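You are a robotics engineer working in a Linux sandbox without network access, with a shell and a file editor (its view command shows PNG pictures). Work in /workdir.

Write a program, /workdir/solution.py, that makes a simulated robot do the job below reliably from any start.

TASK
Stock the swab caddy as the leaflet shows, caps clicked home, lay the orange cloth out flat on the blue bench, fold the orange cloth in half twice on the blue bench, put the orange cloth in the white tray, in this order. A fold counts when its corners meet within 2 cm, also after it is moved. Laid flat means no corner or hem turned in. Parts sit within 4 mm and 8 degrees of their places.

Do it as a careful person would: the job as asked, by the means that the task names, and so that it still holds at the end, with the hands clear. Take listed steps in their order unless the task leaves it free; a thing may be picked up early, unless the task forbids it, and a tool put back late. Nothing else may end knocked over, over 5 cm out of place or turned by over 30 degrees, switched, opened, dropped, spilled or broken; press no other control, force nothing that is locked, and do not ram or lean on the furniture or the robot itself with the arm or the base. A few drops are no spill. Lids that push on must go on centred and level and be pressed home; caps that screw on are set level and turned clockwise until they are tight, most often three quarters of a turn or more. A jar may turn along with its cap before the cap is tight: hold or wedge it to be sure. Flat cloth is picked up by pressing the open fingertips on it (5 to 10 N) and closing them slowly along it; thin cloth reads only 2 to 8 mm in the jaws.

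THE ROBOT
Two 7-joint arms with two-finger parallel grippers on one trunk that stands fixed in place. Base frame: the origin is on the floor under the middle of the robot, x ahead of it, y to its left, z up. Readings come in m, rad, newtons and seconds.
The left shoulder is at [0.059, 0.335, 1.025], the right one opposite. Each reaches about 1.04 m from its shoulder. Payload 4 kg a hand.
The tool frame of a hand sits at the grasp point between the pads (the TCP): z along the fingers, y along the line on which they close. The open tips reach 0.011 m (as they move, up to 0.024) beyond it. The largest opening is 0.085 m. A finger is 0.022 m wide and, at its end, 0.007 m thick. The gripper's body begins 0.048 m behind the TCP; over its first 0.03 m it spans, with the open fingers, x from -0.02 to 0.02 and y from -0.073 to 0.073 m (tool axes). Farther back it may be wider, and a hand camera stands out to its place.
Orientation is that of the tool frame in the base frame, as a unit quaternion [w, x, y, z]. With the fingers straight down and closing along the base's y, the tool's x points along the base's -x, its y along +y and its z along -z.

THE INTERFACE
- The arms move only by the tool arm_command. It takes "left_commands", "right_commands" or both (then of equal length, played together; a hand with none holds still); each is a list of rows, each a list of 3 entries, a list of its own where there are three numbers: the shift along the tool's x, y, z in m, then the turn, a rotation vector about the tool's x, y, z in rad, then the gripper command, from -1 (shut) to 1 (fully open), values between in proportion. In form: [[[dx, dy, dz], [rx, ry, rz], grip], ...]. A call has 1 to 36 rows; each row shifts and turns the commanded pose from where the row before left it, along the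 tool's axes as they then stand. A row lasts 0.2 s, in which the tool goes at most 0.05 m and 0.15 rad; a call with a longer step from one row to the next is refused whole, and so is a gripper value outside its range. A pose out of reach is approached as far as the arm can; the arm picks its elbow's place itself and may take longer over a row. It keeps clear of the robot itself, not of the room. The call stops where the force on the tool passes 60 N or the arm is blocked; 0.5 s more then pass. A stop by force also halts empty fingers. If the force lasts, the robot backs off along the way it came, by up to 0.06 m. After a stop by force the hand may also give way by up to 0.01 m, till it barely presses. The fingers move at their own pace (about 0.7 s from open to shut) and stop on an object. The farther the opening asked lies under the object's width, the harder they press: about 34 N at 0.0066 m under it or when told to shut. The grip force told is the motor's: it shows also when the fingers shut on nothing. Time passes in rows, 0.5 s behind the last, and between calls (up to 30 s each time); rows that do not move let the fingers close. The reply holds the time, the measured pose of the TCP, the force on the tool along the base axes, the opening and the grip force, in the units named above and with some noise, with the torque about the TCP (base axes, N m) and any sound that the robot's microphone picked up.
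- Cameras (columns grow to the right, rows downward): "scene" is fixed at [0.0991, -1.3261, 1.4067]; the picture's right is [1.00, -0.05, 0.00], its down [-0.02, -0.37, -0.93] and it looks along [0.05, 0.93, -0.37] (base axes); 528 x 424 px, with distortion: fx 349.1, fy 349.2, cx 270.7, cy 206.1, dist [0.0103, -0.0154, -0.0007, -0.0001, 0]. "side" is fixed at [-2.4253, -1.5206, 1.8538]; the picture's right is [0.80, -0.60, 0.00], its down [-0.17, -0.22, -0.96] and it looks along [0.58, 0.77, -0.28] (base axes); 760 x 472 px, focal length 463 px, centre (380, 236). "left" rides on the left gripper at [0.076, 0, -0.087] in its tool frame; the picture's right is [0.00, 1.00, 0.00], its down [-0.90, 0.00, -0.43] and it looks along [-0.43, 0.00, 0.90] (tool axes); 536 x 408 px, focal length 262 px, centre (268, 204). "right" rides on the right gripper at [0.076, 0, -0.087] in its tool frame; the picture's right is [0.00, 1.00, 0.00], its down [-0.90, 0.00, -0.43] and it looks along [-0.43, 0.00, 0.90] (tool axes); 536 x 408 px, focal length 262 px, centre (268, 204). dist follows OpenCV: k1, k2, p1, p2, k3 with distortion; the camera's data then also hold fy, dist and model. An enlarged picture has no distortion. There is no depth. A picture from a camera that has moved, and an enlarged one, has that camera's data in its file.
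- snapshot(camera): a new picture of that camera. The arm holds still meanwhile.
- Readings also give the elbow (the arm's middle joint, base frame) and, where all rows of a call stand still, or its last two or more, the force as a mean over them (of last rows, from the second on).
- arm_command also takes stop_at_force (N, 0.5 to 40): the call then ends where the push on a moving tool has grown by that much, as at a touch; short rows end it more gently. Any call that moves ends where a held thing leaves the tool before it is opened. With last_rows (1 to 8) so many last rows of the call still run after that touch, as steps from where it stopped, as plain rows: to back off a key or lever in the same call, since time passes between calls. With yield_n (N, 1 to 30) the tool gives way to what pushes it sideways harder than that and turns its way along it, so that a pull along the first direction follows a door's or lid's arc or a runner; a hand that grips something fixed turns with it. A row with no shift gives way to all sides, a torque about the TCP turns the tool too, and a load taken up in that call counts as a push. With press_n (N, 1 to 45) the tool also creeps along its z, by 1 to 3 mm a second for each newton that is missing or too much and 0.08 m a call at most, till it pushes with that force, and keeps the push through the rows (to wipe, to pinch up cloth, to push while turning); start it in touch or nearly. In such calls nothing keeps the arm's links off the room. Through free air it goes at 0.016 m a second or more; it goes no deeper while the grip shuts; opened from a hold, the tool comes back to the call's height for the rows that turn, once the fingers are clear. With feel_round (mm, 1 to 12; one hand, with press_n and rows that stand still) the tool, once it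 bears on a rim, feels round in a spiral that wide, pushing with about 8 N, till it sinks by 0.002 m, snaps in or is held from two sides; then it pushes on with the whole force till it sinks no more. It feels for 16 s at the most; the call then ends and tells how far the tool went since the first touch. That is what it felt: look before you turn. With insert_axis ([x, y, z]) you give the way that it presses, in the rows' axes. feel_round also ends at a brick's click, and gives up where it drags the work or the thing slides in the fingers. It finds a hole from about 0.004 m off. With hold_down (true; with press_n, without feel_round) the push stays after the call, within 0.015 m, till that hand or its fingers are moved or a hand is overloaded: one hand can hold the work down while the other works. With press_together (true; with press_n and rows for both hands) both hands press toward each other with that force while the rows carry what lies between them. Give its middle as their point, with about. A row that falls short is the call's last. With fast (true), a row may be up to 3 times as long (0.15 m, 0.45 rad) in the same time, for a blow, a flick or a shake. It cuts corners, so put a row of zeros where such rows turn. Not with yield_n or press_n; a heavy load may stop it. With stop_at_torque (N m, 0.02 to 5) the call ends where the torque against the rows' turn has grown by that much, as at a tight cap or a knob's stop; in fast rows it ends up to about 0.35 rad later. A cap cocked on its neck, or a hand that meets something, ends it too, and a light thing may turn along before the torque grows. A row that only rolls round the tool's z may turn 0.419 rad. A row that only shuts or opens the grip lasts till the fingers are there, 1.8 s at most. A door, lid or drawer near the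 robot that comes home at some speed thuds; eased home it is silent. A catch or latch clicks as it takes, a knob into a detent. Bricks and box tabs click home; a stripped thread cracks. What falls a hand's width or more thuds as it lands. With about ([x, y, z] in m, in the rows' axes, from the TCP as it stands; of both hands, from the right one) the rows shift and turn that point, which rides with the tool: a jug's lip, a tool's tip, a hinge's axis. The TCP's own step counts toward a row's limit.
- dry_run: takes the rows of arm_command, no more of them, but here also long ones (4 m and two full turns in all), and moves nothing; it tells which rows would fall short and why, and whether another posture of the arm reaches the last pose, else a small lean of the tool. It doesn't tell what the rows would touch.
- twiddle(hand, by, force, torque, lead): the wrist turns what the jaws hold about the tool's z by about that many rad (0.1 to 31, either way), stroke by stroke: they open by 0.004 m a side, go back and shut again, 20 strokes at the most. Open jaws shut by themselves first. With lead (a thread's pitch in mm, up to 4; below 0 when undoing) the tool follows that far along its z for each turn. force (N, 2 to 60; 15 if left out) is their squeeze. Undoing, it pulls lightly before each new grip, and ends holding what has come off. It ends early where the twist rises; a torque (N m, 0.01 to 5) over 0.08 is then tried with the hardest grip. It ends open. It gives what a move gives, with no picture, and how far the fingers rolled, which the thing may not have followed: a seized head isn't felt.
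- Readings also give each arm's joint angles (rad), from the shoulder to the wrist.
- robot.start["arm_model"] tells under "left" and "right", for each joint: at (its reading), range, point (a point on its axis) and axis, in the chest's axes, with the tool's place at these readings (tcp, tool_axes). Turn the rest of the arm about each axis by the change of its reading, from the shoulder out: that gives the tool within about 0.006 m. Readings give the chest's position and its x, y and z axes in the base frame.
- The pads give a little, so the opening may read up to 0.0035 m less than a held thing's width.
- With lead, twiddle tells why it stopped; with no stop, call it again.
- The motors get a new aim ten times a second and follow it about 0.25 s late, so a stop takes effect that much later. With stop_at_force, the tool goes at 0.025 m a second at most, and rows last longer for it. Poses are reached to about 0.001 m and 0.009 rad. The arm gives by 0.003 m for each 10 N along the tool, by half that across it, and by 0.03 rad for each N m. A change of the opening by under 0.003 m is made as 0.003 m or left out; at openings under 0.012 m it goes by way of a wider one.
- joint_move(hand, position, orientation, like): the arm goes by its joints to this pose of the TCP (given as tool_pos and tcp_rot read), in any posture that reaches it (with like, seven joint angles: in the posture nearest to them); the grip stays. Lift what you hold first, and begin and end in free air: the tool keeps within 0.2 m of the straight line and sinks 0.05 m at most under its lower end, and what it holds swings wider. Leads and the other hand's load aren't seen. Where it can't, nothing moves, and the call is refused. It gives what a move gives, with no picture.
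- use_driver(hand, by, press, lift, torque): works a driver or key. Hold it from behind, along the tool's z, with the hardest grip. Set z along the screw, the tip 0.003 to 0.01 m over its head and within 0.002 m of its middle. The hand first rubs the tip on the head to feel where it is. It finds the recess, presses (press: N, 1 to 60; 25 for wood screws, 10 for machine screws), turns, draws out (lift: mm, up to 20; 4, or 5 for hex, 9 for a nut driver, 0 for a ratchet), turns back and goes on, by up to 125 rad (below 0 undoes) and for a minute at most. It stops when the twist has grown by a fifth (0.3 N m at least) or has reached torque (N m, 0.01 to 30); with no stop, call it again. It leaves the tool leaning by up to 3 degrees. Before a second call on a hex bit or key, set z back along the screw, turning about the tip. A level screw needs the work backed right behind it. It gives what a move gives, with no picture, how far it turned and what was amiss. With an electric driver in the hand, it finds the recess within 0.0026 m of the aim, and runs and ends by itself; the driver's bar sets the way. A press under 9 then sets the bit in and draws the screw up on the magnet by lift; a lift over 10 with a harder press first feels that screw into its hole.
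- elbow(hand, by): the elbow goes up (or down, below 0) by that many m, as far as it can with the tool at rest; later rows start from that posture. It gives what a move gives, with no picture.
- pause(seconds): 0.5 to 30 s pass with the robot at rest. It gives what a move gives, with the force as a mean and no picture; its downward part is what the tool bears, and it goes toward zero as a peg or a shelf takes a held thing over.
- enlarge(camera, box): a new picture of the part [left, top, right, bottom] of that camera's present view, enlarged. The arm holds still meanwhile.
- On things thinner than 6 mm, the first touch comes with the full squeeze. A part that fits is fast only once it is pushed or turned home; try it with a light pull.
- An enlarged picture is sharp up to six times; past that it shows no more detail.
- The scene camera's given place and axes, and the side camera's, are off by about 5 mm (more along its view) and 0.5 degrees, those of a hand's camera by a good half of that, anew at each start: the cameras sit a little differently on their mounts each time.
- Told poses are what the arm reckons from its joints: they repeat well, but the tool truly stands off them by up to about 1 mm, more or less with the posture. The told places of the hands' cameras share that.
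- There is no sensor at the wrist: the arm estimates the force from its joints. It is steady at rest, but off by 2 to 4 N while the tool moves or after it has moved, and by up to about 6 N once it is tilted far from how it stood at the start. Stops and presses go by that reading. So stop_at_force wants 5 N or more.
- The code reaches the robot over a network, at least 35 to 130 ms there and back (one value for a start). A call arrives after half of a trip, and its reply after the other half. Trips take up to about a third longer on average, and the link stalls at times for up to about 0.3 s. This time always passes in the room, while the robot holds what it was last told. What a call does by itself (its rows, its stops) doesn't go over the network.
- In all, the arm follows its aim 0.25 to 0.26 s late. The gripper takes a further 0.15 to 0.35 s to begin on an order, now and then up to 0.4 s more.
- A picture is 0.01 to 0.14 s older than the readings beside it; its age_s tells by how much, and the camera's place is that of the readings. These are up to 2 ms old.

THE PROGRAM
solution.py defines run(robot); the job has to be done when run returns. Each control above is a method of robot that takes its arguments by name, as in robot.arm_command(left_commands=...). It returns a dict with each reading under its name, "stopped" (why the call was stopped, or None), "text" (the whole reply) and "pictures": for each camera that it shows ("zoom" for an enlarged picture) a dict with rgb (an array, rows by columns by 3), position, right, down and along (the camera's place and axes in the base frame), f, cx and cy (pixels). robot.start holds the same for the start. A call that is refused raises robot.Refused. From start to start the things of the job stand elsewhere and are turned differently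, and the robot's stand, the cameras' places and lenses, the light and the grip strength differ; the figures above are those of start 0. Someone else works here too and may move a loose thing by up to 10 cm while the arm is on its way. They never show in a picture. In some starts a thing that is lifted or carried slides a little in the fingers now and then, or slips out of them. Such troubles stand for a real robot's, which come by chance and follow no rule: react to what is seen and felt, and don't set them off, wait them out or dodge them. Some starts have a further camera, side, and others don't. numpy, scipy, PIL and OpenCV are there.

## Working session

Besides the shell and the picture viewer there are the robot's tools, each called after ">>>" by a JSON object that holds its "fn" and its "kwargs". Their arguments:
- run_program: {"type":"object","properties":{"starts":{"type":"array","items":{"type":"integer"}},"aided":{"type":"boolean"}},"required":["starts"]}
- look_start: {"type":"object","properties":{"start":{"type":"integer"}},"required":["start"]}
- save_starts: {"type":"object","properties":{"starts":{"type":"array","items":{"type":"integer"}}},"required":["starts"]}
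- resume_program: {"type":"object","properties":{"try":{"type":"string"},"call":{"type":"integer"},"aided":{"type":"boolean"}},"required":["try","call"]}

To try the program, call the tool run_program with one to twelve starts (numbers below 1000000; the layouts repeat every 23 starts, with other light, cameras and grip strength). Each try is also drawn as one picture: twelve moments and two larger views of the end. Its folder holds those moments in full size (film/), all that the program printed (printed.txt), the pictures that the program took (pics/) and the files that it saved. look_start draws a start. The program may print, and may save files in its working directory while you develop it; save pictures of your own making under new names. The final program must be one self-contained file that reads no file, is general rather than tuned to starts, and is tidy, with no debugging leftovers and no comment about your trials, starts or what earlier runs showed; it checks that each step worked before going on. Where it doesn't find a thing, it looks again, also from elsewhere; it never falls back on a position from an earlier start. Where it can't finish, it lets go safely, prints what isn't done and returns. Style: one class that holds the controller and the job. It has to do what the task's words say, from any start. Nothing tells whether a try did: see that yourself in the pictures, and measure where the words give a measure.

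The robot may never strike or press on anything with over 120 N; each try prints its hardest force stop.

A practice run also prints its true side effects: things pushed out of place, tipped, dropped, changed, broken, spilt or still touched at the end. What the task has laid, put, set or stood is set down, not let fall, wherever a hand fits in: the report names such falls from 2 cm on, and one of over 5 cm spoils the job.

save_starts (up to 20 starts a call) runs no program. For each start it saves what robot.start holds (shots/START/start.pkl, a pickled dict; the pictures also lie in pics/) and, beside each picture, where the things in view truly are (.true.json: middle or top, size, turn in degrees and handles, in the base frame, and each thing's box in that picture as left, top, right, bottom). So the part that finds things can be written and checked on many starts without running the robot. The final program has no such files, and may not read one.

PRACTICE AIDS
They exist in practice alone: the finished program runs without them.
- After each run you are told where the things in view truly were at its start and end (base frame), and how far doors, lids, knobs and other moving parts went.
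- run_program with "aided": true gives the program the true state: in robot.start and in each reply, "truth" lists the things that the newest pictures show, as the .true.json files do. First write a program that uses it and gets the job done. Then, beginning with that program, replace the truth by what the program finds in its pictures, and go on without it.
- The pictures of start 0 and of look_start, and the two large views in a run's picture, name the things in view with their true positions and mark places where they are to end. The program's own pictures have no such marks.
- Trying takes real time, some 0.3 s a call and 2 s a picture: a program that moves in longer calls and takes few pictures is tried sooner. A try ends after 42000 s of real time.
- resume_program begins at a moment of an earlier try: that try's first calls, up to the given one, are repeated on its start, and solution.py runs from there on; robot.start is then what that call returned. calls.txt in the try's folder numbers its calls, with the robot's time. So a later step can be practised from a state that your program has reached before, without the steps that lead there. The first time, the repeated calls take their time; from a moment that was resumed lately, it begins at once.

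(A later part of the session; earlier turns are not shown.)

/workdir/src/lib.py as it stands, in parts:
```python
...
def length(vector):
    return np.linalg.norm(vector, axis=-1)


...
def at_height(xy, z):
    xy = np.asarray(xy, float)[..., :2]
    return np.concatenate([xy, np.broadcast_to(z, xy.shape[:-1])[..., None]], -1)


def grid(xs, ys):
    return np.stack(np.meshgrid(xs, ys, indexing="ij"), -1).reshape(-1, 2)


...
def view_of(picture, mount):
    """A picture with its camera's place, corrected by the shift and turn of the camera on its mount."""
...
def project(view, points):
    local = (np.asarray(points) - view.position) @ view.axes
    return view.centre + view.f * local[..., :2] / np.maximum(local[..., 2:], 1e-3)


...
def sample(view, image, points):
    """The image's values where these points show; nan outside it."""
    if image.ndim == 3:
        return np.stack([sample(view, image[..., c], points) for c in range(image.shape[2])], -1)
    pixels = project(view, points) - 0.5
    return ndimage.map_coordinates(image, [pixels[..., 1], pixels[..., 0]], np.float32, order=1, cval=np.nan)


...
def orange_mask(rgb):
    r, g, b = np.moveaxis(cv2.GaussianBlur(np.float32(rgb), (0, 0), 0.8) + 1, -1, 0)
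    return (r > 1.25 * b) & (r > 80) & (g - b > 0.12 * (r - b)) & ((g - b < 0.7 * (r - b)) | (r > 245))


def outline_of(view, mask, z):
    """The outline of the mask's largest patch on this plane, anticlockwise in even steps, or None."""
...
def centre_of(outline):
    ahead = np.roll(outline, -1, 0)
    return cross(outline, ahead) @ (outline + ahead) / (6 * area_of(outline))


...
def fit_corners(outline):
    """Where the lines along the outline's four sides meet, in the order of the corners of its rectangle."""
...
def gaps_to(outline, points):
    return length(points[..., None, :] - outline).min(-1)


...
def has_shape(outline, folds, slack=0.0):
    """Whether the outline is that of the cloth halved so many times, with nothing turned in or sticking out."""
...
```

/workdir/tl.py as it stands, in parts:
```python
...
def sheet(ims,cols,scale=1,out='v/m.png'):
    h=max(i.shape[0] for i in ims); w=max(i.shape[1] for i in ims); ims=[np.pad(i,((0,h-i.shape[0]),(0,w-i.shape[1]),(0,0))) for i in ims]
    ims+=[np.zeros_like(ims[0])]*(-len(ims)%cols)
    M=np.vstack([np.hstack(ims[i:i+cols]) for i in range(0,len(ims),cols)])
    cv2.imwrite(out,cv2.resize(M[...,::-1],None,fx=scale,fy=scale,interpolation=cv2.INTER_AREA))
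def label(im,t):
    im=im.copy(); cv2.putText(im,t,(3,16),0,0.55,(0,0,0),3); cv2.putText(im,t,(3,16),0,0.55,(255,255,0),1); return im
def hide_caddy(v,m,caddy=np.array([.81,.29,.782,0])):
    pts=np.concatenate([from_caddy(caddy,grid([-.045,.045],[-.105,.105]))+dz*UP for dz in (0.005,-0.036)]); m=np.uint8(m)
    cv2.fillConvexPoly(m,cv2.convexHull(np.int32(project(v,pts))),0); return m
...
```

>>> {"fn": "run_program", "kwargs": {"starts": [200,201,202,203,204,205,206,207,208,209,210,211]}}

```text
start 200: the program ran to its end; ended at 1026 s after 675 calls; force stops 0; side effects: none; picture: runs/076_start200/film.png
truly, at the start (base frame, m): alcohol spray middle [0.685, 0.375, 0.799], turned -90.0 degrees; swab tube middle [0.6, 0.375, 0.785], turned -90.0 degrees; swab tube middle [0.6, 0.325, 0.785], turned -90.0 degrees; inspection torch middle [0.685, 0.25, 0.79], turned -90.0 degrees; die brush middle [0.689, 0.19, 0.754], turned -90.0 degrees; test strip vial middle [0.733, 0.33, 0.776], turned -90.0 degrees; spray cap middle [0.685, 0.312, 0.762], turned -90.0 degrees; test swab middle [0.6, 0.257, 0.786], turned -90.0 degrees; test swab middle [0.603, 0.204, 0.786], turned -90.0 degrees; orange cloth middle [0.745, -0.082, 0.76], its own corners [[0.823, -0.037, 0.741], [0.801, -0.12, 0.741], [0.777, -0.111, 0.785], [0.708, 0.019, 0.741]], 24% lying open; blue bench top [0.81, 0.05, 0.74], turned -90.0 degrees; white tray top [0.704, -0.366, 0.744], turned -114.0 degrees
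truly, at the end (base frame, m): alcohol spray middle [0.81, 0.357, 0.805], turned -90.0 degrees; swab tube middle [0.824, 0.305, 0.791], turned -90.0 degrees; swab tube middle [0.824, 0.259, 0.791], turned -91.0 degrees; inspection torch middle [0.825, 0.213, 0.796], turned -89.0 degrees; die brush middle [0.789, 0.236, 0.805], turned -89.0 degrees; test strip vial middle [0.789, 0.282, 0.782], turned -88.0 degrees; spray cap middle [0.81, 0.357, 0.847], turned -90.0 degrees; test swab middle [0.824, 0.305, 0.811], turned -90.0 degrees; test swab middle [0.824, 0.259, 0.811], turned -89.0 degrees; orange cloth middle [0.709, -0.375, 0.748], its own corners [[0.611, -0.399, 0.745], [0.614, -0.4, 0.747], [0.616, -0.403, 0.747], [0.622, -0.408, 0.751]], 27% lying open; blue bench top [0.81, 0.05, 0.74], turned -90.0 degrees; white tray top [0.704, -0.366, 0.744], turned -114.0 degrees; caddy board middle [0.71, 0.288, 0.769], turned -90.0 degrees; cloth tray middle [0.704, -0.366, 0.752], turned -114.0 degrees; swab caddy middle [0.81, 0.289, 0.765], turned -90.0 degrees
truly, parts that move: pink mailer left inner wall turns from 90 (shut) to 0 (open) degrees: 0 at the start, 0 to 0 on the way, 0 at the end; pink mailer left outer wall turns from 90 (shut) to 0 (open) degrees: -0 at the start, -0 to -0 on the way, -0 at the end; pink mailer front wall turns from 90 (shut) to 0 (open) degrees: 0 at the start, 0 to 0 on the way, 0 at the end; pink mailer right outer wall turns from 90 (shut) to 0 (open) degrees: -0 at the start, -0 to -0 on the way, -0 at the end

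start 201: the program ran to its end; ended at 1032 s after 644 calls; force stops 0; side effects: none; picture: runs/076_start201/film.png
truly, at the start (base frame, m): alcohol spray middle [0.685, 0.375, 0.799], turned -90.0 degrees; swab tube middle [0.6, 0.375, 0.785], turned -90.0 degrees; swab tube middle [0.6, 0.325, 0.785], turned -90.0 degrees; inspection torch middle [0.685, 0.25, 0.79], turned -90.0 degrees; die brush middle [0.689, 0.19, 0.754], turned -90.0 degrees; test strip vial middle [0.733, 0.33, 0.776], turned -90.0 degrees; spray cap middle [0.685, 0.312, 0.762], turned -90.0 degrees; test swab middle [0.599, 0.258, 0.786], turned -90.0 degrees; test swab middle [0.602, 0.204, 0.786], turned -90.0 degrees; orange cloth middle [0.745, -0.081, 0.76], its own corners [[0.823, -0.037, 0.741], [0.801, -0.12, 0.741], [0.777, -0.111, 0.785], [0.708, 0.019, 0.741]], 24% lying open; blue bench top [0.81, 0.05, 0.74], turned -90.0 degrees; white tray top [0.69, -0.394, 0.744], turned -116.0 degrees; caddy board middle [0.71, 0.29, 0.769], turned -90.0 degrees; cloth tray middle [0.69, -0.394, 0.752], turned -116.0 degrees; swab caddy middle [0.81, 0.29, 0.765], turned -90.0 degrees
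truly, at the end (base frame, m): alcohol spray middle [0.81, 0.358, 0.805], turned -86.0 degrees; swab tube middle [0.823, 0.306, 0.791], turned -89.0 degrees; swab tube middle [0.824, 0.26, 0.791], turned -90.0 degrees; inspection torch middle [0.824, 0.213, 0.796], turned -89.0 degrees; die brush middle [0.788, 0.237, 0.804], turned -89.0 degrees; test strip vial middle [0.789, 0.282, 0.782], turned -88.0 degrees; spray cap middle [0.81, 0.358, 0.847], turned -90.0 degrees; orange cloth middle [0.693, -0.4, 0.748], its own corners [[0.597, -0.427, 0.745], [0.596, -0.419, 0.746], [0.602, -0.425, 0.748], [0.602, -0.423, 0.753]], 27% lying open; blue bench top [0.81, 0.05, 0.74], turned -90.0 degrees; white tray top [0.69, -0.394, 0.744], turned -116.0 degrees; caddy board middle [0.71, 0.289, 0.769], turned -89.0 degrees; cloth tray middle [0.69, -0.394, 0.752], turned -116.0 degrees; swab caddy middle [0.81, 0.289, 0.765], turned -90.0 degrees
truly, parts that move: pink mailer left inner wall turns from 90 (shut) to 0 (open) degrees: 0 at the start, 0 to 0 on the way, 0 at the end; pink mailer left outer wall turns from 90 (shut) to 0 (open) degrees: -0 at the start, -0 to -0 on the way, -0 at the end; pink mailer front wall turns from 90 (shut) to 0 (open) degrees: 0 at the start, 0 to 0 on the way, 0 at the end; pink mailer right front ear turns from 90 (shut) to 0 (open) degrees: -0 at the start, -0 to -0 on the way, -0 at the end; pink mailer lid turns from 90 (shut) to 0 (open) degrees: -0 at the start, -0 to -0 on the way, -0 at the end

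start 202: the program ran to its end; ended at 1066 s after 695 calls; force stops 0; side effects: none; picture: runs/076_start202/film.png
truly, at the start (base frame, m): alcohol spray middle [0.685, 0.375, 0.799], turned -90.0 degrees; swab tube middle [0.6, 0.375, 0.785], turned -90.0 degrees; swab tube middle [0.6, 0.325, 0.785], turned -90.0 degrees; inspection torch middle [0.685, 0.25, 0.79], turned -90.0 degrees; die brush middle [0.689, 0.19, 0.754], turned -90.0 degrees; test strip vial middle [0.733, 0.33, 0.776], turned -90.0 degrees; spray cap middle [0.685, 0.312, 0.762], turned -90.0 degrees; test swab middle [0.599, 0.258, 0.786], turned -90.0 degrees; test swab middle [0.602, 0.204, 0.786], turned -90.0 degrees; orange cloth middle [0.745, -0.081, 0.76], its own corners [[0.823, -0.037, 0.741], [0.801, -0.12, 0.741], [0.777, -0.111, 0.785], [0.708, 0.019, 0.741]], 24% lying open; blue bench top [0.81, 0.05, 0.74], turned -90.0 degrees; white tray top [0.66, -0.36, 0.744], turned -107.0 degrees; cloth tray middle [0.66, -0.36, 0.752], turned -107.0 degrees; caddy board middle [0.71, 0.29, 0.769], turned -90.0 degrees; swab caddy middle [0.81, 0.29, 0.765], turned -90.0 degrees
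truly, at the end (base frame, m): alcohol spray middle [0.81, 0.358, 0.805], turned -88.0 degrees; swab tube middle [0.824, 0.26, 0.791], turned -88.0 degrees; inspection torch middle [0.825, 0.214, 0.796], turned -90.0 degrees; die brush middle [0.789, 0.236, 0.805], turned -90.0 degrees; test strip vial middle [0.789, 0.282, 0.782], turned -83.0 degrees; spray cap middle [0.81, 0.358, 0.847], turned -92.0 degrees; test swab middle [0.824, 0.305, 0.811], turned -90.0 degrees; test swab middle [0.824, 0.26, 0.811], turned -92.0 degrees; orange cloth middle [0.664, -0.368, 0.748], its own corners [[0.568, -0.398, 0.745], [0.569, -0.396, 0.747], [0.571, -0.398, 0.748], [0.574, -0.4, 0.75]], 26% lying open; blue bench top [0.81, 0.05, 0.74], turned -90.0 degrees; white tray top [0.66, -0.36, 0.744], turned -107.0 degrees; cloth tray middle [0.66, -0.36, 0.752], turned -107.0 degrees; caddy board middle [0.71, 0.288, 0.769], turned -89.0 degrees; swab caddy middle [0.81, 0.289, 0.765], turned -89.0 degrees
truly, parts that move: pink mailer front wall turns from 90 (shut) to 0 (open) degrees: 0 at the start, 0 to 0 on the way, 0 at the end; pink mailer right front ear turns from 90 (shut) to 0 (open) degrees: -0 at the start, -0 to -0 on the way, -0 at the end; pink mailer right outer wall turns from 90 (shut) to 0 (open) degrees: -0 at the start, -0 to -0 on the way, -0 at the end

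start 203: the program ran to its end; ended at 1089 s after 677 calls; force stops 0; side effects: none; picture: runs/076_start203/film.png
truly, at the start (base frame, m): alcohol spray middle [0.685, 0.375, 0.799], turned -90.0 degrees; swab tube middle [0.6, 0.375, 0.785], turned -90.0 degrees; swab tube middle [0.6, 0.325, 0.785], turned -90.0 degrees; inspection torch middle [0.685, 0.25, 0.79], turned -90.0 degrees; die brush middle [0.689, 0.19, 0.754], turned -90.0 degrees; test strip vial middle [0.733, 0.33, 0.776], turned -90.0 degrees; spray cap middle [0.685, 0.312, 0.762], turned -90.0 degrees; test swab middle [0.6, 0.257, 0.786], turned -90.0 degrees; test swab middle [0.603, 0.204, 0.786], turned -90.0 degrees; orange cloth middle [0.745, -0.082, 0.76], its own corners [[0.823, -0.037, 0.741], [0.801, -0.12, 0.741], [0.777, -0.111, 0.785], [0.708, 0.019, 0.741]], 24% lying open; blue bench top [0.81, 0.05, 0.74], turned -90.0 degrees; white tray top [0.756, -0.354, 0.744], turned -109.0 degrees
truly, at the end (base frame, m): alcohol spray middle [0.81, 0.351, 0.805], turned -90.0 degrees; inspection torch middle [0.823, 0.206, 0.796], turned -89.0 degrees; die brush middle [0.787, 0.229, 0.804], turned -90.0 degrees; test strip vial middle [0.789, 0.275, 0.782], turned -90.0 degrees; orange cloth middle [0.752, -0.361, 0.748], its own corners [[0.655, -0.389, 0.745], [0.66, -0.392, 0.747], [0.66, -0.39, 0.748], [0.662, -0.389, 0.751]], 26% lying open; blue bench top [0.81, 0.05, 0.74], turned -90.0 degrees; white tray top [0.756, -0.354, 0.744], turned -109.0 degrees; caddy board middle [0.71, 0.283, 0.769], turned -90.0 degrees; cloth tray middle [0.756, -0.354, 0.752], turned -109.0 degrees; swab caddy middle [0.81, 0.282, 0.765], turned -90.0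 degrees
truly, parts that move: pink mailer left inner wall turns from 90 (shut) to 0 (open) degrees: 0 at the start, 0 to 0 on the way, 0 at the end; pink mailer left outer wall turns from 90 (shut) to 0 (open) degrees: -0 at the start, -0 to -0 on the way, -0 at the end; pink mailer front wall turns from 90 (shut) to 0 (open) degrees: 0 at the start, 0 to 0 on the way, 0 at the end; pink mailer right outer wall turns from 90 (shut) to 0 (open) degrees: -0 at the start, -0 to -0 on the way, -0 at the end; sanitiser spray trigger turns from 0 (shut) to 20 (open) degrees: -0 at the start, -0 to -0 on the way, -0 at the end

start 204: the program ran to its end; ended at 998 s after 632 calls; force stops 0; side effects: none; picture: runs/076_start204/film.png
truly, at the start (base frame, m): alcohol spray middle [0.685, 0.375, 0.799], turned -90.0 degrees; swab tube middle [0.6, 0.375, 0.785], turned -90.0 degrees; swab tube middle [0.6, 0.325, 0.785], turned -90.0 degrees; inspection torch middle [0.685, 0.25, 0.79], turned -90.0 degrees; die brush middle [0.689, 0.19, 0.754], turned -90.0 degrees; test strip vial middle [0.733, 0.33, 0.776], turned -90.0 degrees; spray cap middle [0.685, 0.312, 0.762], turned -90.0 degrees; test swab middle [0.6, 0.257, 0.786], turned -90.0 degrees; test swab middle [0.603, 0.204, 0.786], turned -90.0 degrees; orange cloth middle [0.745, -0.082, 0.76], its own corners [[0.823, -0.037, 0.741], [0.801, -0.12, 0.741], [0.777, -0.111, 0.785], [0.708, 0.019, 0.741]], 24% lying open; blue bench top [0.81, 0.05, 0.74], turned -90.0 degrees; white tray top [0.687, -0.416, 0.744], turned -79.0 degrees
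truly, at the end (base frame, m): alcohol spray middle [0.811, 0.357, 0.805], turned -90.0 degrees; swab tube middle [0.824, 0.305, 0.791], turned -90.0 degrees; swab tube middle [0.825, 0.259, 0.791], turned -90.0 degrees; inspection torch middle [0.825, 0.213, 0.796], turned -89.0 degrees; die brush middle [0.789, 0.236, 0.805], turned -90.0 degrees; test strip vial middle [0.79, 0.282, 0.782], turned -90.0 degrees; spray cap middle [0.811, 0.357, 0.847], turned -90.0 degrees; orange cloth middle [0.688, -0.424, 0.748], its own corners [[0.612, -0.489, 0.745], [0.615, -0.486, 0.747], [0.618, -0.486, 0.748], [0.619, -0.488, 0.751]], 26% lying open; blue bench top [0.81, 0.05, 0.74], turned -90.0 degrees; white tray top [0.687, -0.416, 0.744], turned -79.0 degrees; caddy board middle [0.71, 0.288, 0.769], turned -90.0 degrees; cloth tray middle [0.687, -0.416, 0.752], turned -79.0 degrees; swab caddy middle [0.811, 0.289, 0.765], turned -90.0 degrees
truly, parts that move: pink mailer back wall turns from 90 (shut) to 0 (open) degrees: -0 at the start, -0 to -0 on the way, -0 at the end

start 205: the program ran to its end; ended at 982 s after 627 calls; force stops 0; side effects: none; picture: runs/076_start205/film.png
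truly, at the start (base frame, m): alcohol spray middle [0.685, 0.375, 0.799], turned -90.0 degrees; swab tube middle [0.6, 0.375, 0.785], turned -90.0 degrees; swab tube middle [0.6, 0.325, 0.785], turned -90.0 degrees; inspection torch middle [0.685, 0.25, 0.79], turned -90.0 degrees; die brush middle [0.689, 0.19, 0.754], turned -90.0 degrees; test strip vial middle [0.733, 0.33, 0.776], turned -90.0 degrees; spray cap middle [0.685, 0.312, 0.762], turned -90.0 degrees; test swab middle [0.6, 0.257, 0.786], turned -90.0 degrees; test swab middle [0.603, 0.204, 0.786], turned -90.0 degrees; orange cloth middle [0.745, -0.082, 0.76], its own corners [[0.823, -0.037, 0.741], [0.801, -0.12, 0.741], [0.777, -0.111, 0.785], [0.708, 0.019, 0.741]], 24% lying open; blue bench top [0.81, 0.05, 0.74], turned -90.0 degrees; white tray top [0.689, -0.409, 0.744], turned -104.0 degrees
truly, at the end (base frame, m): alcohol spray middle [0.81, 0.357, 0.805], turned -90.0 degrees; inspection torch middle [0.825, 0.212, 0.796], turned -90.0 degrees; die brush middle [0.789, 0.236, 0.804], turned -90.0 degrees; test strip vial middle [0.79, 0.282, 0.782], turned -90.0 degrees; orange cloth middle [0.69, -0.417, 0.748], its own corners [[0.594, -0.442, 0.745], [0.593, -0.437, 0.747], [0.599, -0.448, 0.748], [0.598, -0.449, 0.751]], 27% lying open; blue bench top [0.81, 0.05, 0.74], turned -90.0 degrees; white tray top [0.689, -0.409, 0.744], turned -104.0 degrees; caddy board middle [0.71, 0.288, 0.769], turned -90.0 degrees; cloth tray middle [0.689, -0.409, 0.752], turned -104.0 degrees; swab caddy middle [0.811, 0.289, 0.765], turned -90.0 degrees
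truly, parts that move: pink mailer left inner wall turns from 90 (shut) to 0 (open) degrees: 0 at the start, 0 to 0 on the way, 0 at the end; pink mailer left front ear turns from 90 (shut) to 0 (open) degrees: -0 at the start, -0 to -0 on the way, -0 at the end; pink mailer left outer wall turns from 90 (shut) to 0 (open) degrees: -0 at the start, -0 to -0 on the way, -0 at the end; pink mailer front wall turns from 90 (shut) to 0 (open) degrees: 0 at the start, 0 to 0 on the way, 0 at the end; pink mailer right front ear turns from 90 (shut) to 0 (open) degrees: -0 at the start, -0 to -0 on the way, -0 at the end; pink mailer right outer wall turns from 90 (shut) to 0 (open) degrees: -0 at the start, -0 to -0 on the way, -0 at the end

start 206: the program ran to its end; ended at 967 s after 617 calls; force stops 0; side effects: none; picture: runs/076_start206/film.png
truly, at the start (base frame, m): alcohol spray middle [0.685, 0.375, 0.799], turned -90.0 degrees; swab tube middle [0.6, 0.375, 0.785], turned -90.0 degrees; swab tube middle [0.6, 0.325, 0.785], turned -90.0 degrees; inspection torch middle [0.685, 0.25, 0.79], turned -90.0 degrees; die brush middle [0.689, 0.19, 0.754], turned -90.0 degrees; test strip vial middle [0.733, 0.33, 0.776], turned -90.0 degrees; spray cap middle [0.685, 0.312, 0.762], turned -90.0 degrees; test swab middle [0.603, 0.204, 0.786], turned -90.0 degrees; orange cloth middle [0.745, -0.08, 0.761], its own corners [[0.823, -0.037, 0.741], [0.801, -0.121, 0.741], [0.774, -0.11, 0.792], [0.707, 0.02, 0.742]], 22% lying open; blue bench top [0.81, 0.05, 0.74], turned -90.0 degrees; white tray top [0.714, -0.301, 0.744], turned -67.0 degrees; cloth tray middle [0.714, -0.301, 0.752], turned -67.0 degrees
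truly, at the end (base frame, m): alcohol spray middle [0.809, 0.357, 0.805], turned -90.0 degrees; inspection torch middle [0.825, 0.213, 0.796], turned -89.0 degrees; die brush middle [0.788, 0.235, 0.804], turned -89.0 degrees; test strip vial middle [0.789, 0.281, 0.782], turned -90.0 degrees; orange cloth middle [0.714, -0.306, 0.748], its own corners [[0.66, -0.391, 0.745], [0.662, -0.387, 0.747], [0.662, -0.382, 0.748], [0.665, -0.385, 0.758]], 26% lying open; blue bench top [0.81, 0.05, 0.74], turned -90.0 degrees; white tray top [0.714, -0.301, 0.744], turned -67.0 degrees; caddy board middle [0.71, 0.288, 0.769], turned -89.0 degrees; cloth tray middle [0.714, -0.301, 0.752], turned -67.0 degrees; swab caddy middle [0.81, 0.289, 0.765], turned -89.0 degrees
truly, parts that move: pink mailer front wall turns from 90 (shut) to 0 (open) degrees: 0 at the start, 0 to 0 on the way, 0 at the end; pink mailer right front ear turns from 90 (shut) to 0 (open) degrees: -0 at the start, -0 to -0 on the way, -0 at the end; pink mailer right outer wall turns from 90 (shut) to 0 (open) degrees: -0 at the start, -0 to -0 on the way, -0 at the end

start 207: the program ran to its end; ended at 975 s after 617 calls; force stops 0; side effects: none; picture: runs/076_start207/film.png
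truly, at the start (base frame, m): alcohol spray middle [0.685, 0.375, 0.799], turned -90.0 degrees; swab tube middle [0.6, 0.375, 0.785], turned -90.0 degrees; swab tube middle [0.6, 0.325, 0.785], turned -90.0 degrees; inspection torch middle [0.685, 0.25, 0.79], turned -90.0 degrees; die brush middle [0.689, 0.19, 0.754], turned -90.0 degrees; test strip vial middle [0.733, 0.33, 0.776], turned -90.0 degrees; spray cap middle [0.685, 0.312, 0.762], turned -90.0 degrees; test swab middle [0.6, 0.257, 0.786], turned -90.0 degrees; test swab middle [0.603, 0.204, 0.786], turned -90.0 degrees; orange cloth middle [0.745, -0.081, 0.76], its own corners [[0.823, -0.037, 0.741], [0.801, -0.121, 0.741], [0.777, -0.109, 0.786], [0.709, 0.018, 0.741]], 24% lying open; blue bench top [0.81, 0.05, 0.74], turned -90.0 degrees; white tray top [0.756, -0.316, 0.744], turned -116.0 degrees; caddy board middle [0.71, 0.29, 0.769], turned -90.0 degrees; cloth tray middle [0.756, -0.316, 0.752], turned -116.0 degrees
truly, at the end (base frame, m): alcohol spray middle [0.809, 0.357, 0.805], turned -90.0 degrees; swab tube middle [0.824, 0.259, 0.791], turned -89.0 degrees; inspection torch middle [0.825, 0.213, 0.796], turned -89.0 degrees; die brush middle [0.789, 0.236, 0.804], turned -89.0 degrees; test strip vial middle [0.789, 0.281, 0.782], turned -89.0 degrees; spray cap middle [0.809, 0.357, 0.847], turned -89.0 degrees; orange cloth middle [0.765, -0.326, 0.748], its own corners [[0.669, -0.353, 0.745], [0.67, -0.351, 0.747], [0.672, -0.354, 0.748], [0.675, -0.357, 0.752]], 26% lying open; blue bench top [0.81, 0.05, 0.74], turned -90.0 degrees; white tray top [0.756, -0.316, 0.744], turned -116.0 degrees; caddy board middle [0.71, 0.288, 0.769], turned -89.0 degrees; cloth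 tray middle [0.756, -0.316, 0.752], turned -116.0 degrees; swab caddy middle [0.81, 0.289, 0.765], turned -89.0 degrees
truly, parts that move: pink mailer left front ear turns from 90 (shut) to 0 (open) degrees: -0 at the start, -0 to -0 on the way, -0 at the end; pink mailer front wall turns from 90 (shut) to 0 (open) degrees: 0 at the start, 0 to 0 on the way, 0 at the end; sanitiser spray trigger turns from 0 (shut) to 20 (open) degrees: -0 at the start, -0 to -0 on the way, -0 at the end

start 208: the program ran to its end; ended at 1069 s after 649 calls; force stops 0; side effects: none; picture: runs/076_start208/film.png
truly, at the start (base frame, m): alcohol spray middle [0.685, 0.375, 0.799], turned -90.0 degrees; inspection torch middle [0.685, 0.25, 0.79], turned -90.0 degrees; die brush middle [0.689, 0.19, 0.754], turned -90.0 degrees; test strip vial middle [0.733, 0.33, 0.776], turned -90.0 degrees; test swab middle [0.599, 0.258, 0.786], turned -90.0 degrees; test swab middle [0.602, 0.204, 0.786], turned -90.0 degrees; orange cloth middle [0.745, -0.081, 0.76], its own corners [[0.823, -0.037, 0.741], [0.801, -0.12, 0.741], [0.777, -0.111, 0.785], [0.708, 0.019, 0.741]], 24% lying open; blue bench top [0.81, 0.05, 0.74], turned -90.0 degrees; white tray top [0.743, -0.4, 0.744], turned -65.0 degrees; cloth tray middle [0.743, -0.4, 0.752], turned -65.0 degrees
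truly, at the end (base frame, m): alcohol spray middle [0.81, 0.357, 0.805], turned -89.0 degrees; inspection torch middle [0.825, 0.213, 0.796], turned -90.0 degrees; die brush middle [0.788, 0.236, 0.804], turned -90.0 degrees; test strip vial middle [0.789, 0.282, 0.782], turned -89.0 degrees; orange cloth middle [0.743, -0.407, 0.748], its own corners [[0.688, -0.491, 0.745], [0.69, -0.488, 0.747], [0.692, -0.485, 0.748], [0.695, -0.487, 0.751]], 26% lying open; blue bench top [0.81, 0.05, 0.74], turned -90.0 degrees; white tray top [0.742, -0.399, 0.744], turned -65.0 degrees; caddy board middle [0.71, 0.288, 0.769], turned -89.0 degrees; cloth tray middle [0.742, -0.399, 0.752], turned -65.0 degrees; swab caddy middle [0.81, 0.289, 0.765], turned -89.0 degrees
truly, parts that move: pink mailer left lid wing turns from 90 (shut) to 0 (open) degrees: 0 at the start, 0 to 0 on the way, 0 at the end; pink mailer front wall turns from 90 (shut) to 0 (open) degrees: 0 at the start, 0 to 0 on the way, 0 at the end; pink mailer lid turns from 90 (shut) to 0 (open) degrees: -0 at the start, -0 to -0 on the way, -0 at the end; pink mailer right front ear turns from 90 (shut) to 0 (open) degrees: -0 at the start, -0 to -0 on the way, -0 at the end; pink mailer tuck flap turns from 90 (shut) to 0 (open) degrees: -0 at the start, -0 to -0 on the way, -0 at the end; sanitiser spray trigger turns from 0 (shut) to 20 (open) degrees: -0 at the start, -0 to -0 on the way, -0 at the end

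start 209: the program ran to its end; ended at 986 s after 655 calls; force stops 0; side effects: none; picture: runs/076_start209/film.png
truly, at the start (base frame, m): alcohol spray middle [0.685, 0.375, 0.799], turned -90.0 degrees; swab tube middle [0.6, 0.375, 0.785], turned -90.0 degrees; swab tube middle [0.6, 0.325, 0.785], turned -90.0 degrees; inspection torch middle [0.685, 0.25, 0.79], turned -90.0 degrees; die brush middle [0.689, 0.19, 0.754], turned -90.0 degrees; test strip vial middle [0.733, 0.33, 0.776], turned -90.0 degrees; spray cap middle [0.685, 0.312, 0.762], turned -90.0 degrees; test swab middle [0.6, 0.257, 0.786], turned -90.0 degrees; test swab middle [0.603, 0.204, 0.786], turned -90.0 degrees; orange cloth middle [0.745, -0.082, 0.76], its own corners [[0.823, -0.037, 0.741], [0.801, -0.12, 0.741], [0.777, -0.111, 0.785], [0.708, 0.019, 0.741]], 24% lying open; blue bench top [0.81, 0.05, 0.74], turned -90.0 degrees; white tray top [0.707, -0.367, 0.744], turned -63.0 degrees
truly, at the end (base frame, m): alcohol spray middle [0.808, 0.357, 0.805], turned -89.0 degrees; inspection torch middle [0.824, 0.213, 0.796], turned -89.0 degrees; die brush middle [0.787, 0.236, 0.805], turned -89.0 degrees; test strip vial middle [0.788, 0.282, 0.782], turned -88.0 degrees; orange cloth middle [0.713, -0.374, 0.748], its own corners [[0.662, -0.46, 0.745], [0.661, -0.456, 0.747], [0.665, -0.455, 0.748], [0.666, -0.456, 0.752]], 26% lying open; blue bench top [0.81, 0.05, 0.74], turned -90.0 degrees; white tray top [0.707, -0.367, 0.744], turned -63.0 degrees; caddy board middle [0.71, 0.288, 0.769], turned -89.0 degrees; cloth tray middle [0.707, -0.367, 0.752], turned -63.0 degrees; swab caddy middle [0.809, 0.289, 0.765], turned -89.0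 degrees
truly, parts that move: pink mailer left inner wall turns from 90 (shut) to 0 (open) degrees: 0 at the start, 0 to 0 on the way, 0 at the end; pink mailer left outer wall turns from 90 (shut) to 0 (open) degrees: -0 at the start, -0 to -0 on the way, -0 at the end; pink mailer front wall turns from 90 (shut) to 0 (open) degrees: 0 at the start, 0 to 0 on the way, 0 at the end; pink mailer right outer wall turns from 90 (shut) to 0 (open) degrees: -0 at the start, -0 to -0 on the way, -0 at the end; pink mailer back wall turns from 90 (shut) to 0 (open) degrees: -0 at the start, -0 to -0 on the way, -0 at the end; pink mailer lid turns from 90 (shut) to 0 (open) degrees: -0 at the start, -0 to -0 on the way, -0 at the end

start 210: the program ran to its end; ended at 971 s after 624 calls; force stops 0; side effects: none; picture: runs/076_start210/film.png
truly, at the start (base frame, m): alcohol spray middle [0.685, 0.375, 0.799], turned -90.0 degrees; swab tube middle [0.6, 0.375, 0.785], turned -90.0 degrees; swab tube middle [0.6, 0.325, 0.785], turned -90.0 degrees; inspection torch middle [0.685, 0.25, 0.79], turned -90.0 degrees; die brush middle [0.689, 0.19, 0.754], turned -90.0 degrees; test strip vial middle [0.733, 0.33, 0.776], turned -90.0 degrees; spray cap middle [0.685, 0.312, 0.762], turned -90.0 degrees; test swab middle [0.6, 0.257, 0.786], turned -90.0 degrees; test swab middle [0.603, 0.204, 0.786], turned -90.0 degrees; orange cloth middle [0.745, -0.082, 0.76], its own corners [[0.823, -0.037, 0.741], [0.801, -0.12, 0.741], [0.777, -0.111, 0.785], [0.708, 0.019, 0.741]], 24% lying open; blue bench top [0.81, 0.05, 0.74], turned -90.0 degrees; white tray top [0.7, -0.371, 0.744], turned -95.0 degrees
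truly, at the end (base frame, m): alcohol spray middle [0.809, 0.357, 0.805], turned -91.0 degrees; swab tube middle [0.824, 0.305, 0.791], turned -90.0 degrees; inspection torch middle [0.824, 0.214, 0.796], turned -90.0 degrees; die brush middle [0.789, 0.236, 0.804], turned -90.0 degrees; test strip vial middle [0.789, 0.282, 0.782], turned -90.0 degrees; spray cap middle [0.809, 0.357, 0.847], turned -90.0 degrees; test swab middle [0.824, 0.305, 0.811], turned -90.0 degrees; test swab middle [0.824, 0.259, 0.811], turned -93.0 degrees; orange cloth middle [0.7, -0.377, 0.748], its own corners [[0.609, -0.417, 0.745], [0.61, -0.412, 0.746], [0.613, -0.419, 0.747], [0.615, -0.421, 0.751]], 26% lying open; blue bench top [0.81, 0.05, 0.74], turned -90.0 degrees; white tray top [0.7, -0.371, 0.744], turned -95.0 degrees; caddy board middle [0.71, 0.288, 0.769], turned -90.0 degrees; cloth tray middle [0.7, -0.371, 0.752], turned -95.0 degrees; swab caddy middle [0.81, 0.289, 0.765], turned -90.0 degrees
truly, parts that move: pink mailer left inner wall turns from 90 (shut) to 0 (open) degrees: 0 at the start, 0 to 0 on the way, 0 at the end; pink mailer left outer wall turns from 90 (shut) to 0 (open) degrees: -0 at the start, -0 to -0 on the way, -0 at the end; pink mailer front wall turns from 90 (shut) to 0 (open) degrees: 0 at the start, 0 to 0 on the way, 0 at the end

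start 211: the program ran to its end; ended at 1271 s after 778 calls; force stops 0; side effects: none; picture: runs/076_start211/film.png
truly, at the start (base frame, m): alcohol spray middle [0.685, 0.375, 0.799], turned -90.0 degrees; swab tube middle [0.6, 0.375, 0.785], turned -90.0 degrees; swab tube middle [0.6, 0.325, 0.785], turned -90.0 degrees; inspection torch middle [0.685, 0.25, 0.79], turned -90.0 degrees; die brush middle [0.689, 0.19, 0.754], turned -90.0 degrees; test strip vial middle [0.733, 0.33, 0.776], turned -90.0 degrees; spray cap middle [0.685, 0.312, 0.762], turned -90.0 degrees; test swab middle [0.6, 0.257, 0.786], turned -90.0 degrees; test swab middle [0.603, 0.204, 0.786], turned -90.0 degrees; orange cloth middle [0.745, -0.082, 0.76], its own corners [[0.823, -0.037, 0.741], [0.801, -0.12, 0.741], [0.777, -0.111, 0.785], [0.708, 0.019, 0.741]], 24% lying open; blue bench top [0.81, 0.05, 0.74], turned -90.0 degrees; white tray top [0.777, -0.335, 0.744], turned -87.0 degrees; caddy board middle [0.71, 0.29, 0.769], turned -90.0 degrees; swab caddy middle [0.81, 0.29, 0.765], turned -90.0 degrees; cloth tray middle [0.777, -0.335, 0.752], turned -87.0 degrees
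truly, at the end (base frame, m): alcohol spray middle [0.809, 0.356, 0.805], turned -89.0 degrees; inspection torch middle [0.824, 0.213, 0.796], turned -89.0 degrees; die brush middle [0.788, 0.235, 0.805], turned -90.0 degrees; test strip vial middle [0.789, 0.282, 0.782], turned -89.0 degrees; orange cloth middle [0.775, -0.345, 0.748], its own corners [[0.693, -0.401, 0.745], [0.695, -0.399, 0.747], [0.701, -0.4, 0.748], [0.702, -0.402, 0.749]], 26% lying open; blue bench top [0.81, 0.05, 0.74], turned -90.0 degrees; white tray top [0.777, -0.335, 0.744], turned -87.0 degrees; caddy board middle [0.71, 0.288, 0.769], turned -89.0 degrees; cloth tray middle [0.777, -0.335, 0.752], turned -87.0 degrees; swab caddy middle [0.81, 0.289, 0.765], turned -89.0 degrees
truly, parts that move: pink mailer left inner wall turns from 90 (shut) to 0 (open) degrees: 0 at the start, 0 to 0 on the way, 0 at the end; pink mailer left outer wall turns from 90 (shut) to 0 (open) degrees: -0 at the start, -0 to -0 on the way, -0 at the end; pink mailer front wall turns from 90 (shut) to 0 (open) degrees: 0 at the start, 0 to 0 on the way, 0 at the end; pink mailer right front ear turns from 90 (shut) to 0 (open) degrees: -0 at the start, -0 to -0 on the way, -0 at the end
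```

```bash
cd /workdir; for d in runs/076_start*; do echo "$d: $(cat $d/printed.txt | head -c 300)"; done; ls runs/076_start203 runs/076_start203/film; ls runs/076_start203/pics | wc -l; ls runs/076_start203/pics | tail -12; head -5 runs/076_start203/calls.txt
```

```text
runs/076_start200: 
runs/076_start201: 
runs/076_start202: 
runs/076_start203: 
runs/076_start204: 
runs/076_start205: 
runs/076_start206: 
runs/076_start207: 
runs/076_start208: 
runs/076_start209: 
runs/076_start210: 
runs/076_start211: 
runs/076_start203:
calls.txt
film
film.png
pics
printed.txt
solution.py

runs/076_start203/film:
00_0s.png
01_40s.png
02_76s.png
03_132s.png
04_188s.png
05_262s.png
06_363s.png
07_504s.png
08_663s.png
09_817s.png
10_957s.png
11_1089s.png
244
691_right.json
691_right.png
702_zoom.json
702_zoom.png
704_zoom.json
704_zoom.png
716_right.json
716_right.png
730_right.json
730_right.png
733_right.json
733_right.png
1 7.0 s joint_move
2 15.7 s joint_move
3 17.0 s arm_command
4 18.1 s pause
5 18.1 s snapshot
```

View /workdir/runs/076_start203/film.png

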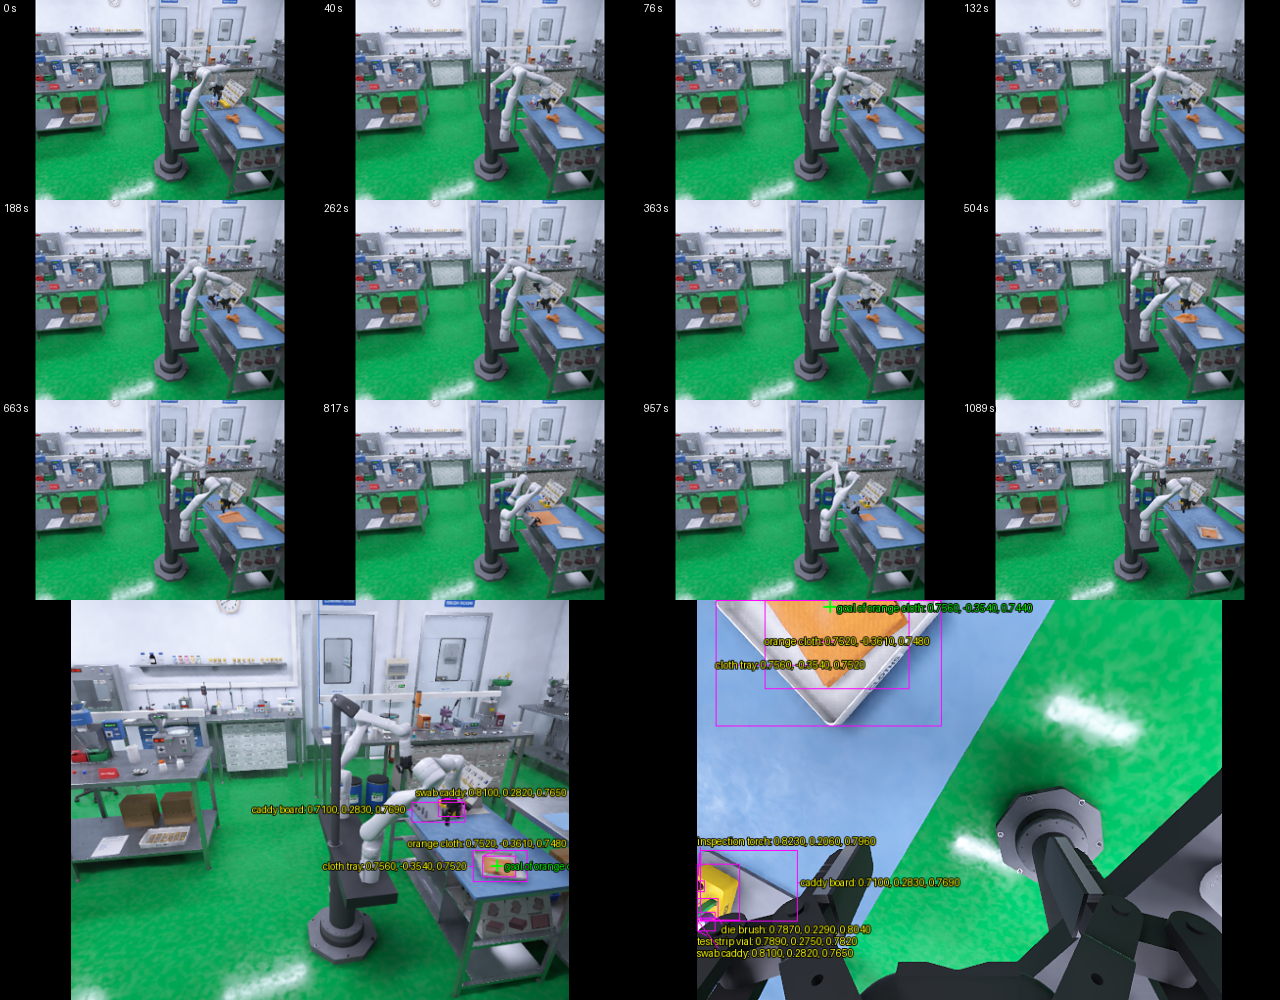

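```bash
cd /workdir && cat runs/076_start203/pics/733_right.json; echo; cat > chk.py <<'E'
from tl import *
import json
def pic(f):
    j=json.load(open(f[:-4]+'.json')); j['rgb']=cv2.imread(f)[...,::-1].copy(); return view_of(j,np.zeros(6))
def plan(v,c,half,z,n=200):
    t=np.linspace(half,-half,n); P=at_height(grid(t+c[0],t+c[1]),z); return np.uint8(np.nan_to_num(sample(v,v.rgb,P))).reshape(n,n,3)
ims=[]
for d in sorted(sum([glob.glob(f'runs/{r}*') for r in sys.argv[1:]],[])):
    fs=sorted(glob.glob(d+'/pics/*.png'),key=lambda f:int(f.split('/')[-1].split('_')[0]))
    ov=[]
    for f in fs:
        if not f.endswith('right.png'): continue
        v=pic(f)
        if v.position[2]>1.15 and abs(v.position[1]+0.03)<0.02 and v.position[0]>0.6:
            o=outline_of(v,hide_caddy(v,orange_mask(v.rgb)),0.742)
            if o is not None: ov.append((f,v,o))
    st=[next((k for k in range(3) if has_shape(o,k)),-1) for f,v,o in ov]
    print(d[5:],''.join('.' if s<0 else str(s) for s in st),end=' ')
    v=ov[-1][1]; c=np.int32(project(v,[0.8,0.29,0.81])); im=cv2.resize(v.rgb[max(c[1]-45,0):c[1]+45,max(c[0]-45,0):c[0]+45],(200,200),interpolation=cv2.INTER_CUBIC)
    ims.append(label(im,d.split('start')[1]))
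    for k,half in ((0,0.18),(1,0.18),(2,0.11)):
        idx=[i for i,s in enumerate(st[:-1]) if s==k]
        if not idx: ims.append(np.zeros((200,200,3),np.uint8)); continue
        f,v,o=ov[idx[-1]]; b=fit_corners(o); print(np.int32(1000*length(b-np.roll(b,-1,0))),'gap',int(1000*gaps_to(o,b).max()),end=' ')
        ims.append(plan(v,centre_of(o),half,0.742))
    print()
sheet(ims,8,1)
E
python3 chk.py 076
```

```text
{"position": [0.6333, -0.371, 1.2136], "right": [-0.2847, -0.954, -0.0933], "down": [-0.9521, 0.2701, 0.1432], "along": [-0.1114, 0.1297, -0.9853], "f": 262.1, "cx": 268.0, "cy": 204.0, "age_s": 0.047}
076_start200 ......01122 [292 292 289 291] gap 3 [143 292 144 294] gap 2 [148 148 147 145] gap 4 
076_start201 ......0112. [293 295 291 293] gap 2 [144 297 147 297] gap 2 [150 150 148 147] gap 5 
076_start202 ......01122 [293 293 290 295] gap 3 [144 297 144 296] gap 2 [147 146 148 149] gap 2 
076_start203 ......01122 [293 292 287 294] gap 4 [142 293 145 292] gap 3 [145 145 147 146] gap 3 
076_start204 ......01122 [294 294 290 293] gap 3 [145 294 144 295] gap 2 [149 146 147 147] gap 3 
076_start205 ......0112. [293 295 291 293] gap 3 [144 296 145 296] gap 2 [146 146 148 148] gap 4 
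076_start206 ......01122 [287 287 285 287] gap 3 [144 288 143 288] gap 2 [145 144 145 142] gap 3 
076_start207 ......01122 [292 295 291 294] gap 3 [143 295 146 297] gap 2 [146 146 148 146] gap 2 
076_start208 ......01122 [298 296 295 301] gap 2 [149 297 148 303] gap 2 [151 151 152 148] gap 2 
076_start209 ......01122 [295 294 289 295] gap 4 [143 296 148 296] gap 1 [150 148 148 147] gap 2 
076_start210 ......01122 [293 292 287 290] gap 4 [144 290 144 295] gap 2 [149 147 146 147] gap 4 
076_start211 ..............01122 [298 296 293 300] gap 5 [146 297 148 299] gap 1 [149 148 151 148] gap 2 
```

View /workdir/v/m.png

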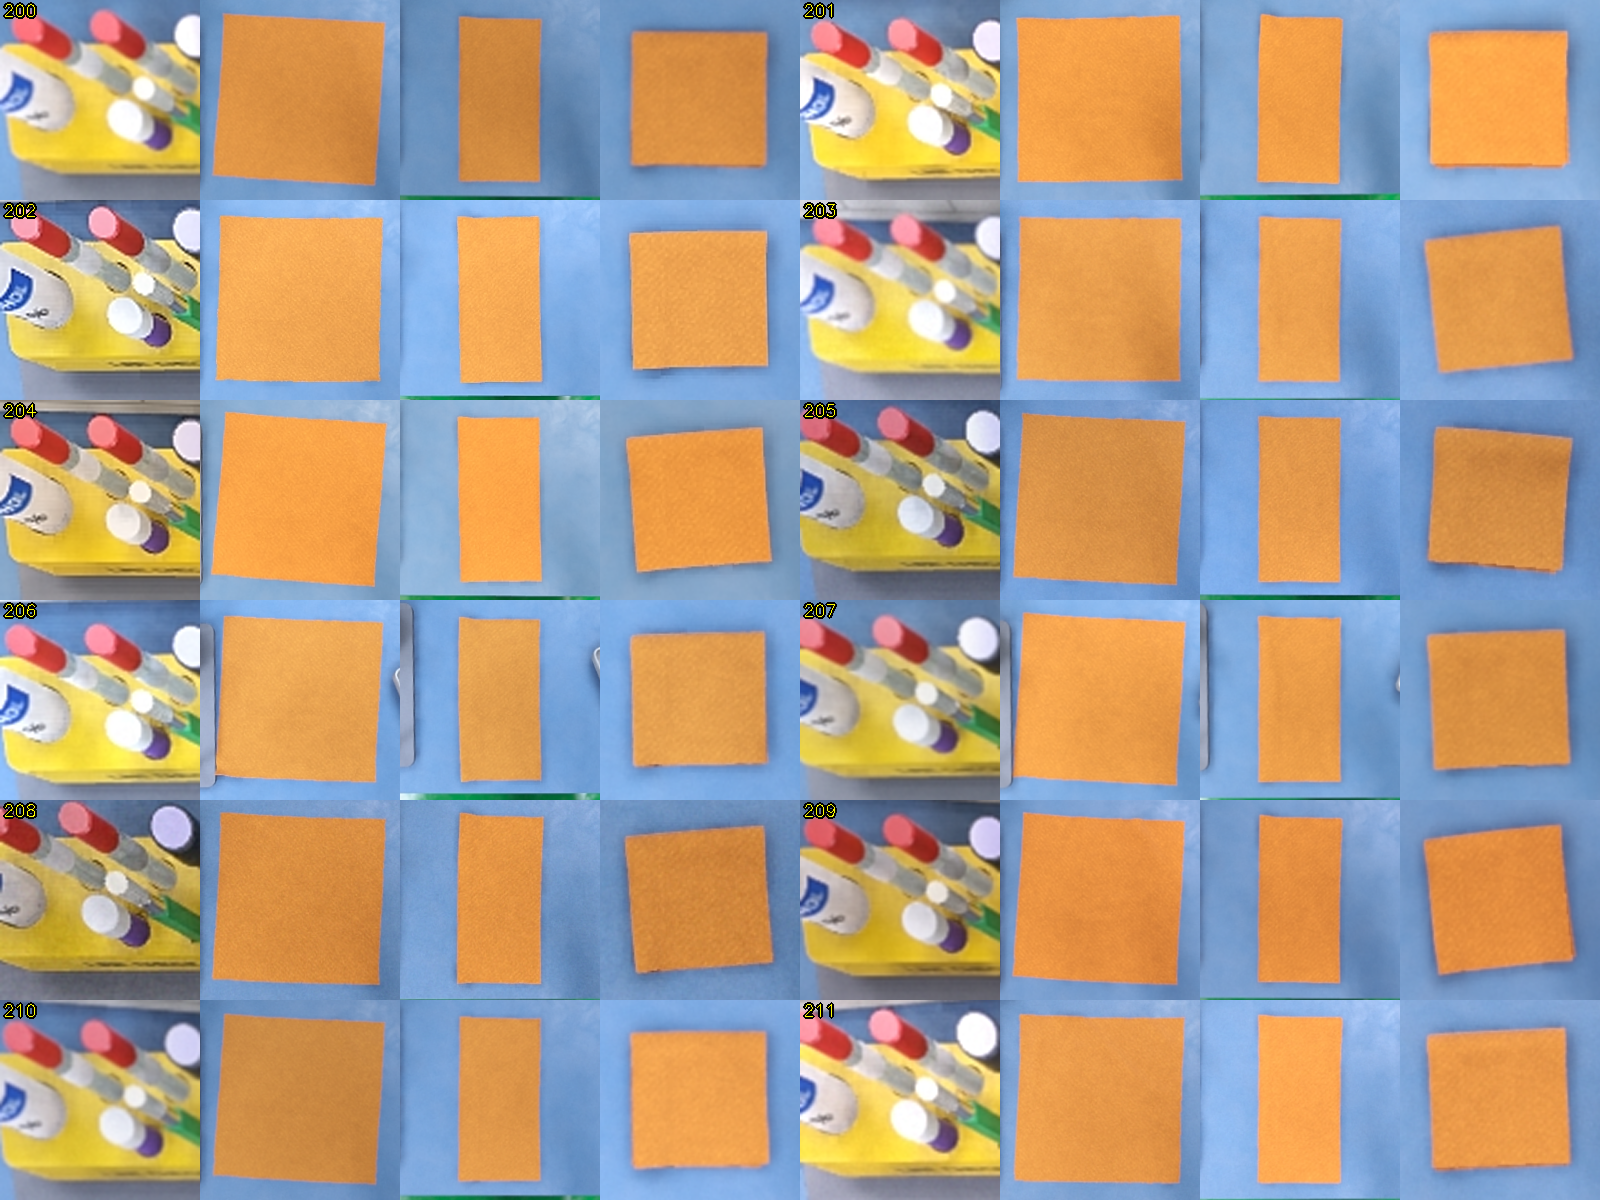

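```bash
cd /workdir && cat > chk2.py <<'E'
from tl import *
import json
def pic(f):
    j=json.load(open(f[:-4]+'.json')); j['rgb']=cv2.imread(f)[...,::-1].copy(); return view_of(j,np.zeros(6))
ims=[]
for d in sorted(sum([glob.glob(f'runs/{r}*') for r in sys.argv[1:]],[])):
    fs=sorted(glob.glob(d+'/pics/*.png'),key=lambda f:int(f.split('/')[-1].split('_')[0])); seq=''; last=None; n=0
    for f in fs:
        if f.endswith('right.png'):
            v=pic(f)
            if v.position[2]>1.15 and abs(v.position[1]+0.03)<0.02 and v.position[0]>0.6: last=v
        elif f.endswith('zoom.png') and last is None:
            j=json.load(open(f[:-4]+'.json'))
            if j['position'][2]>1.08 and j['f']<450: n+=1
    print(d[5:],'wide zooms',n,'| pics before cloth',sum(1 for f in fs if f.endswith('left.png')),'left')
    c=np.int32(project(last,[0.8,0.31,0.82])); ims.append(label(cv2.resize(last.rgb[max(c[1]-55,0):c[1]+55,max(c[0]-75,0):c[0]+75],(330,242),interpolation=cv2.INTER_CUBIC),d.split('start')[1]))
sheet(ims,4,0.9)
E
python3 chk2.py 076
```

```text
076_start200 wide zooms 6 | pics before cloth 22 left
076_start201 wide zooms 6 | pics before cloth 18 left
076_start202 wide zooms 3 | pics before cloth 26 left
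076_start203 wide zooms 6 | pics before cloth 19 left
076_start204 wide zooms 3 | pics before cloth 20 left
076_start205 wide zooms 3 | pics before cloth 18 left
076_start206 wide zooms 3 | pics before cloth 18 left
076_start207 wide zooms 3 | pics before cloth 18 left
076_start208 wide zooms 6 | pics before cloth 20 left
076_start209 wide zooms 3 | pics before cloth 22 left
076_start210 wide zooms 3 | pics before cloth 19 left
076_start211 wide zooms 3 | pics before cloth 18 left
```

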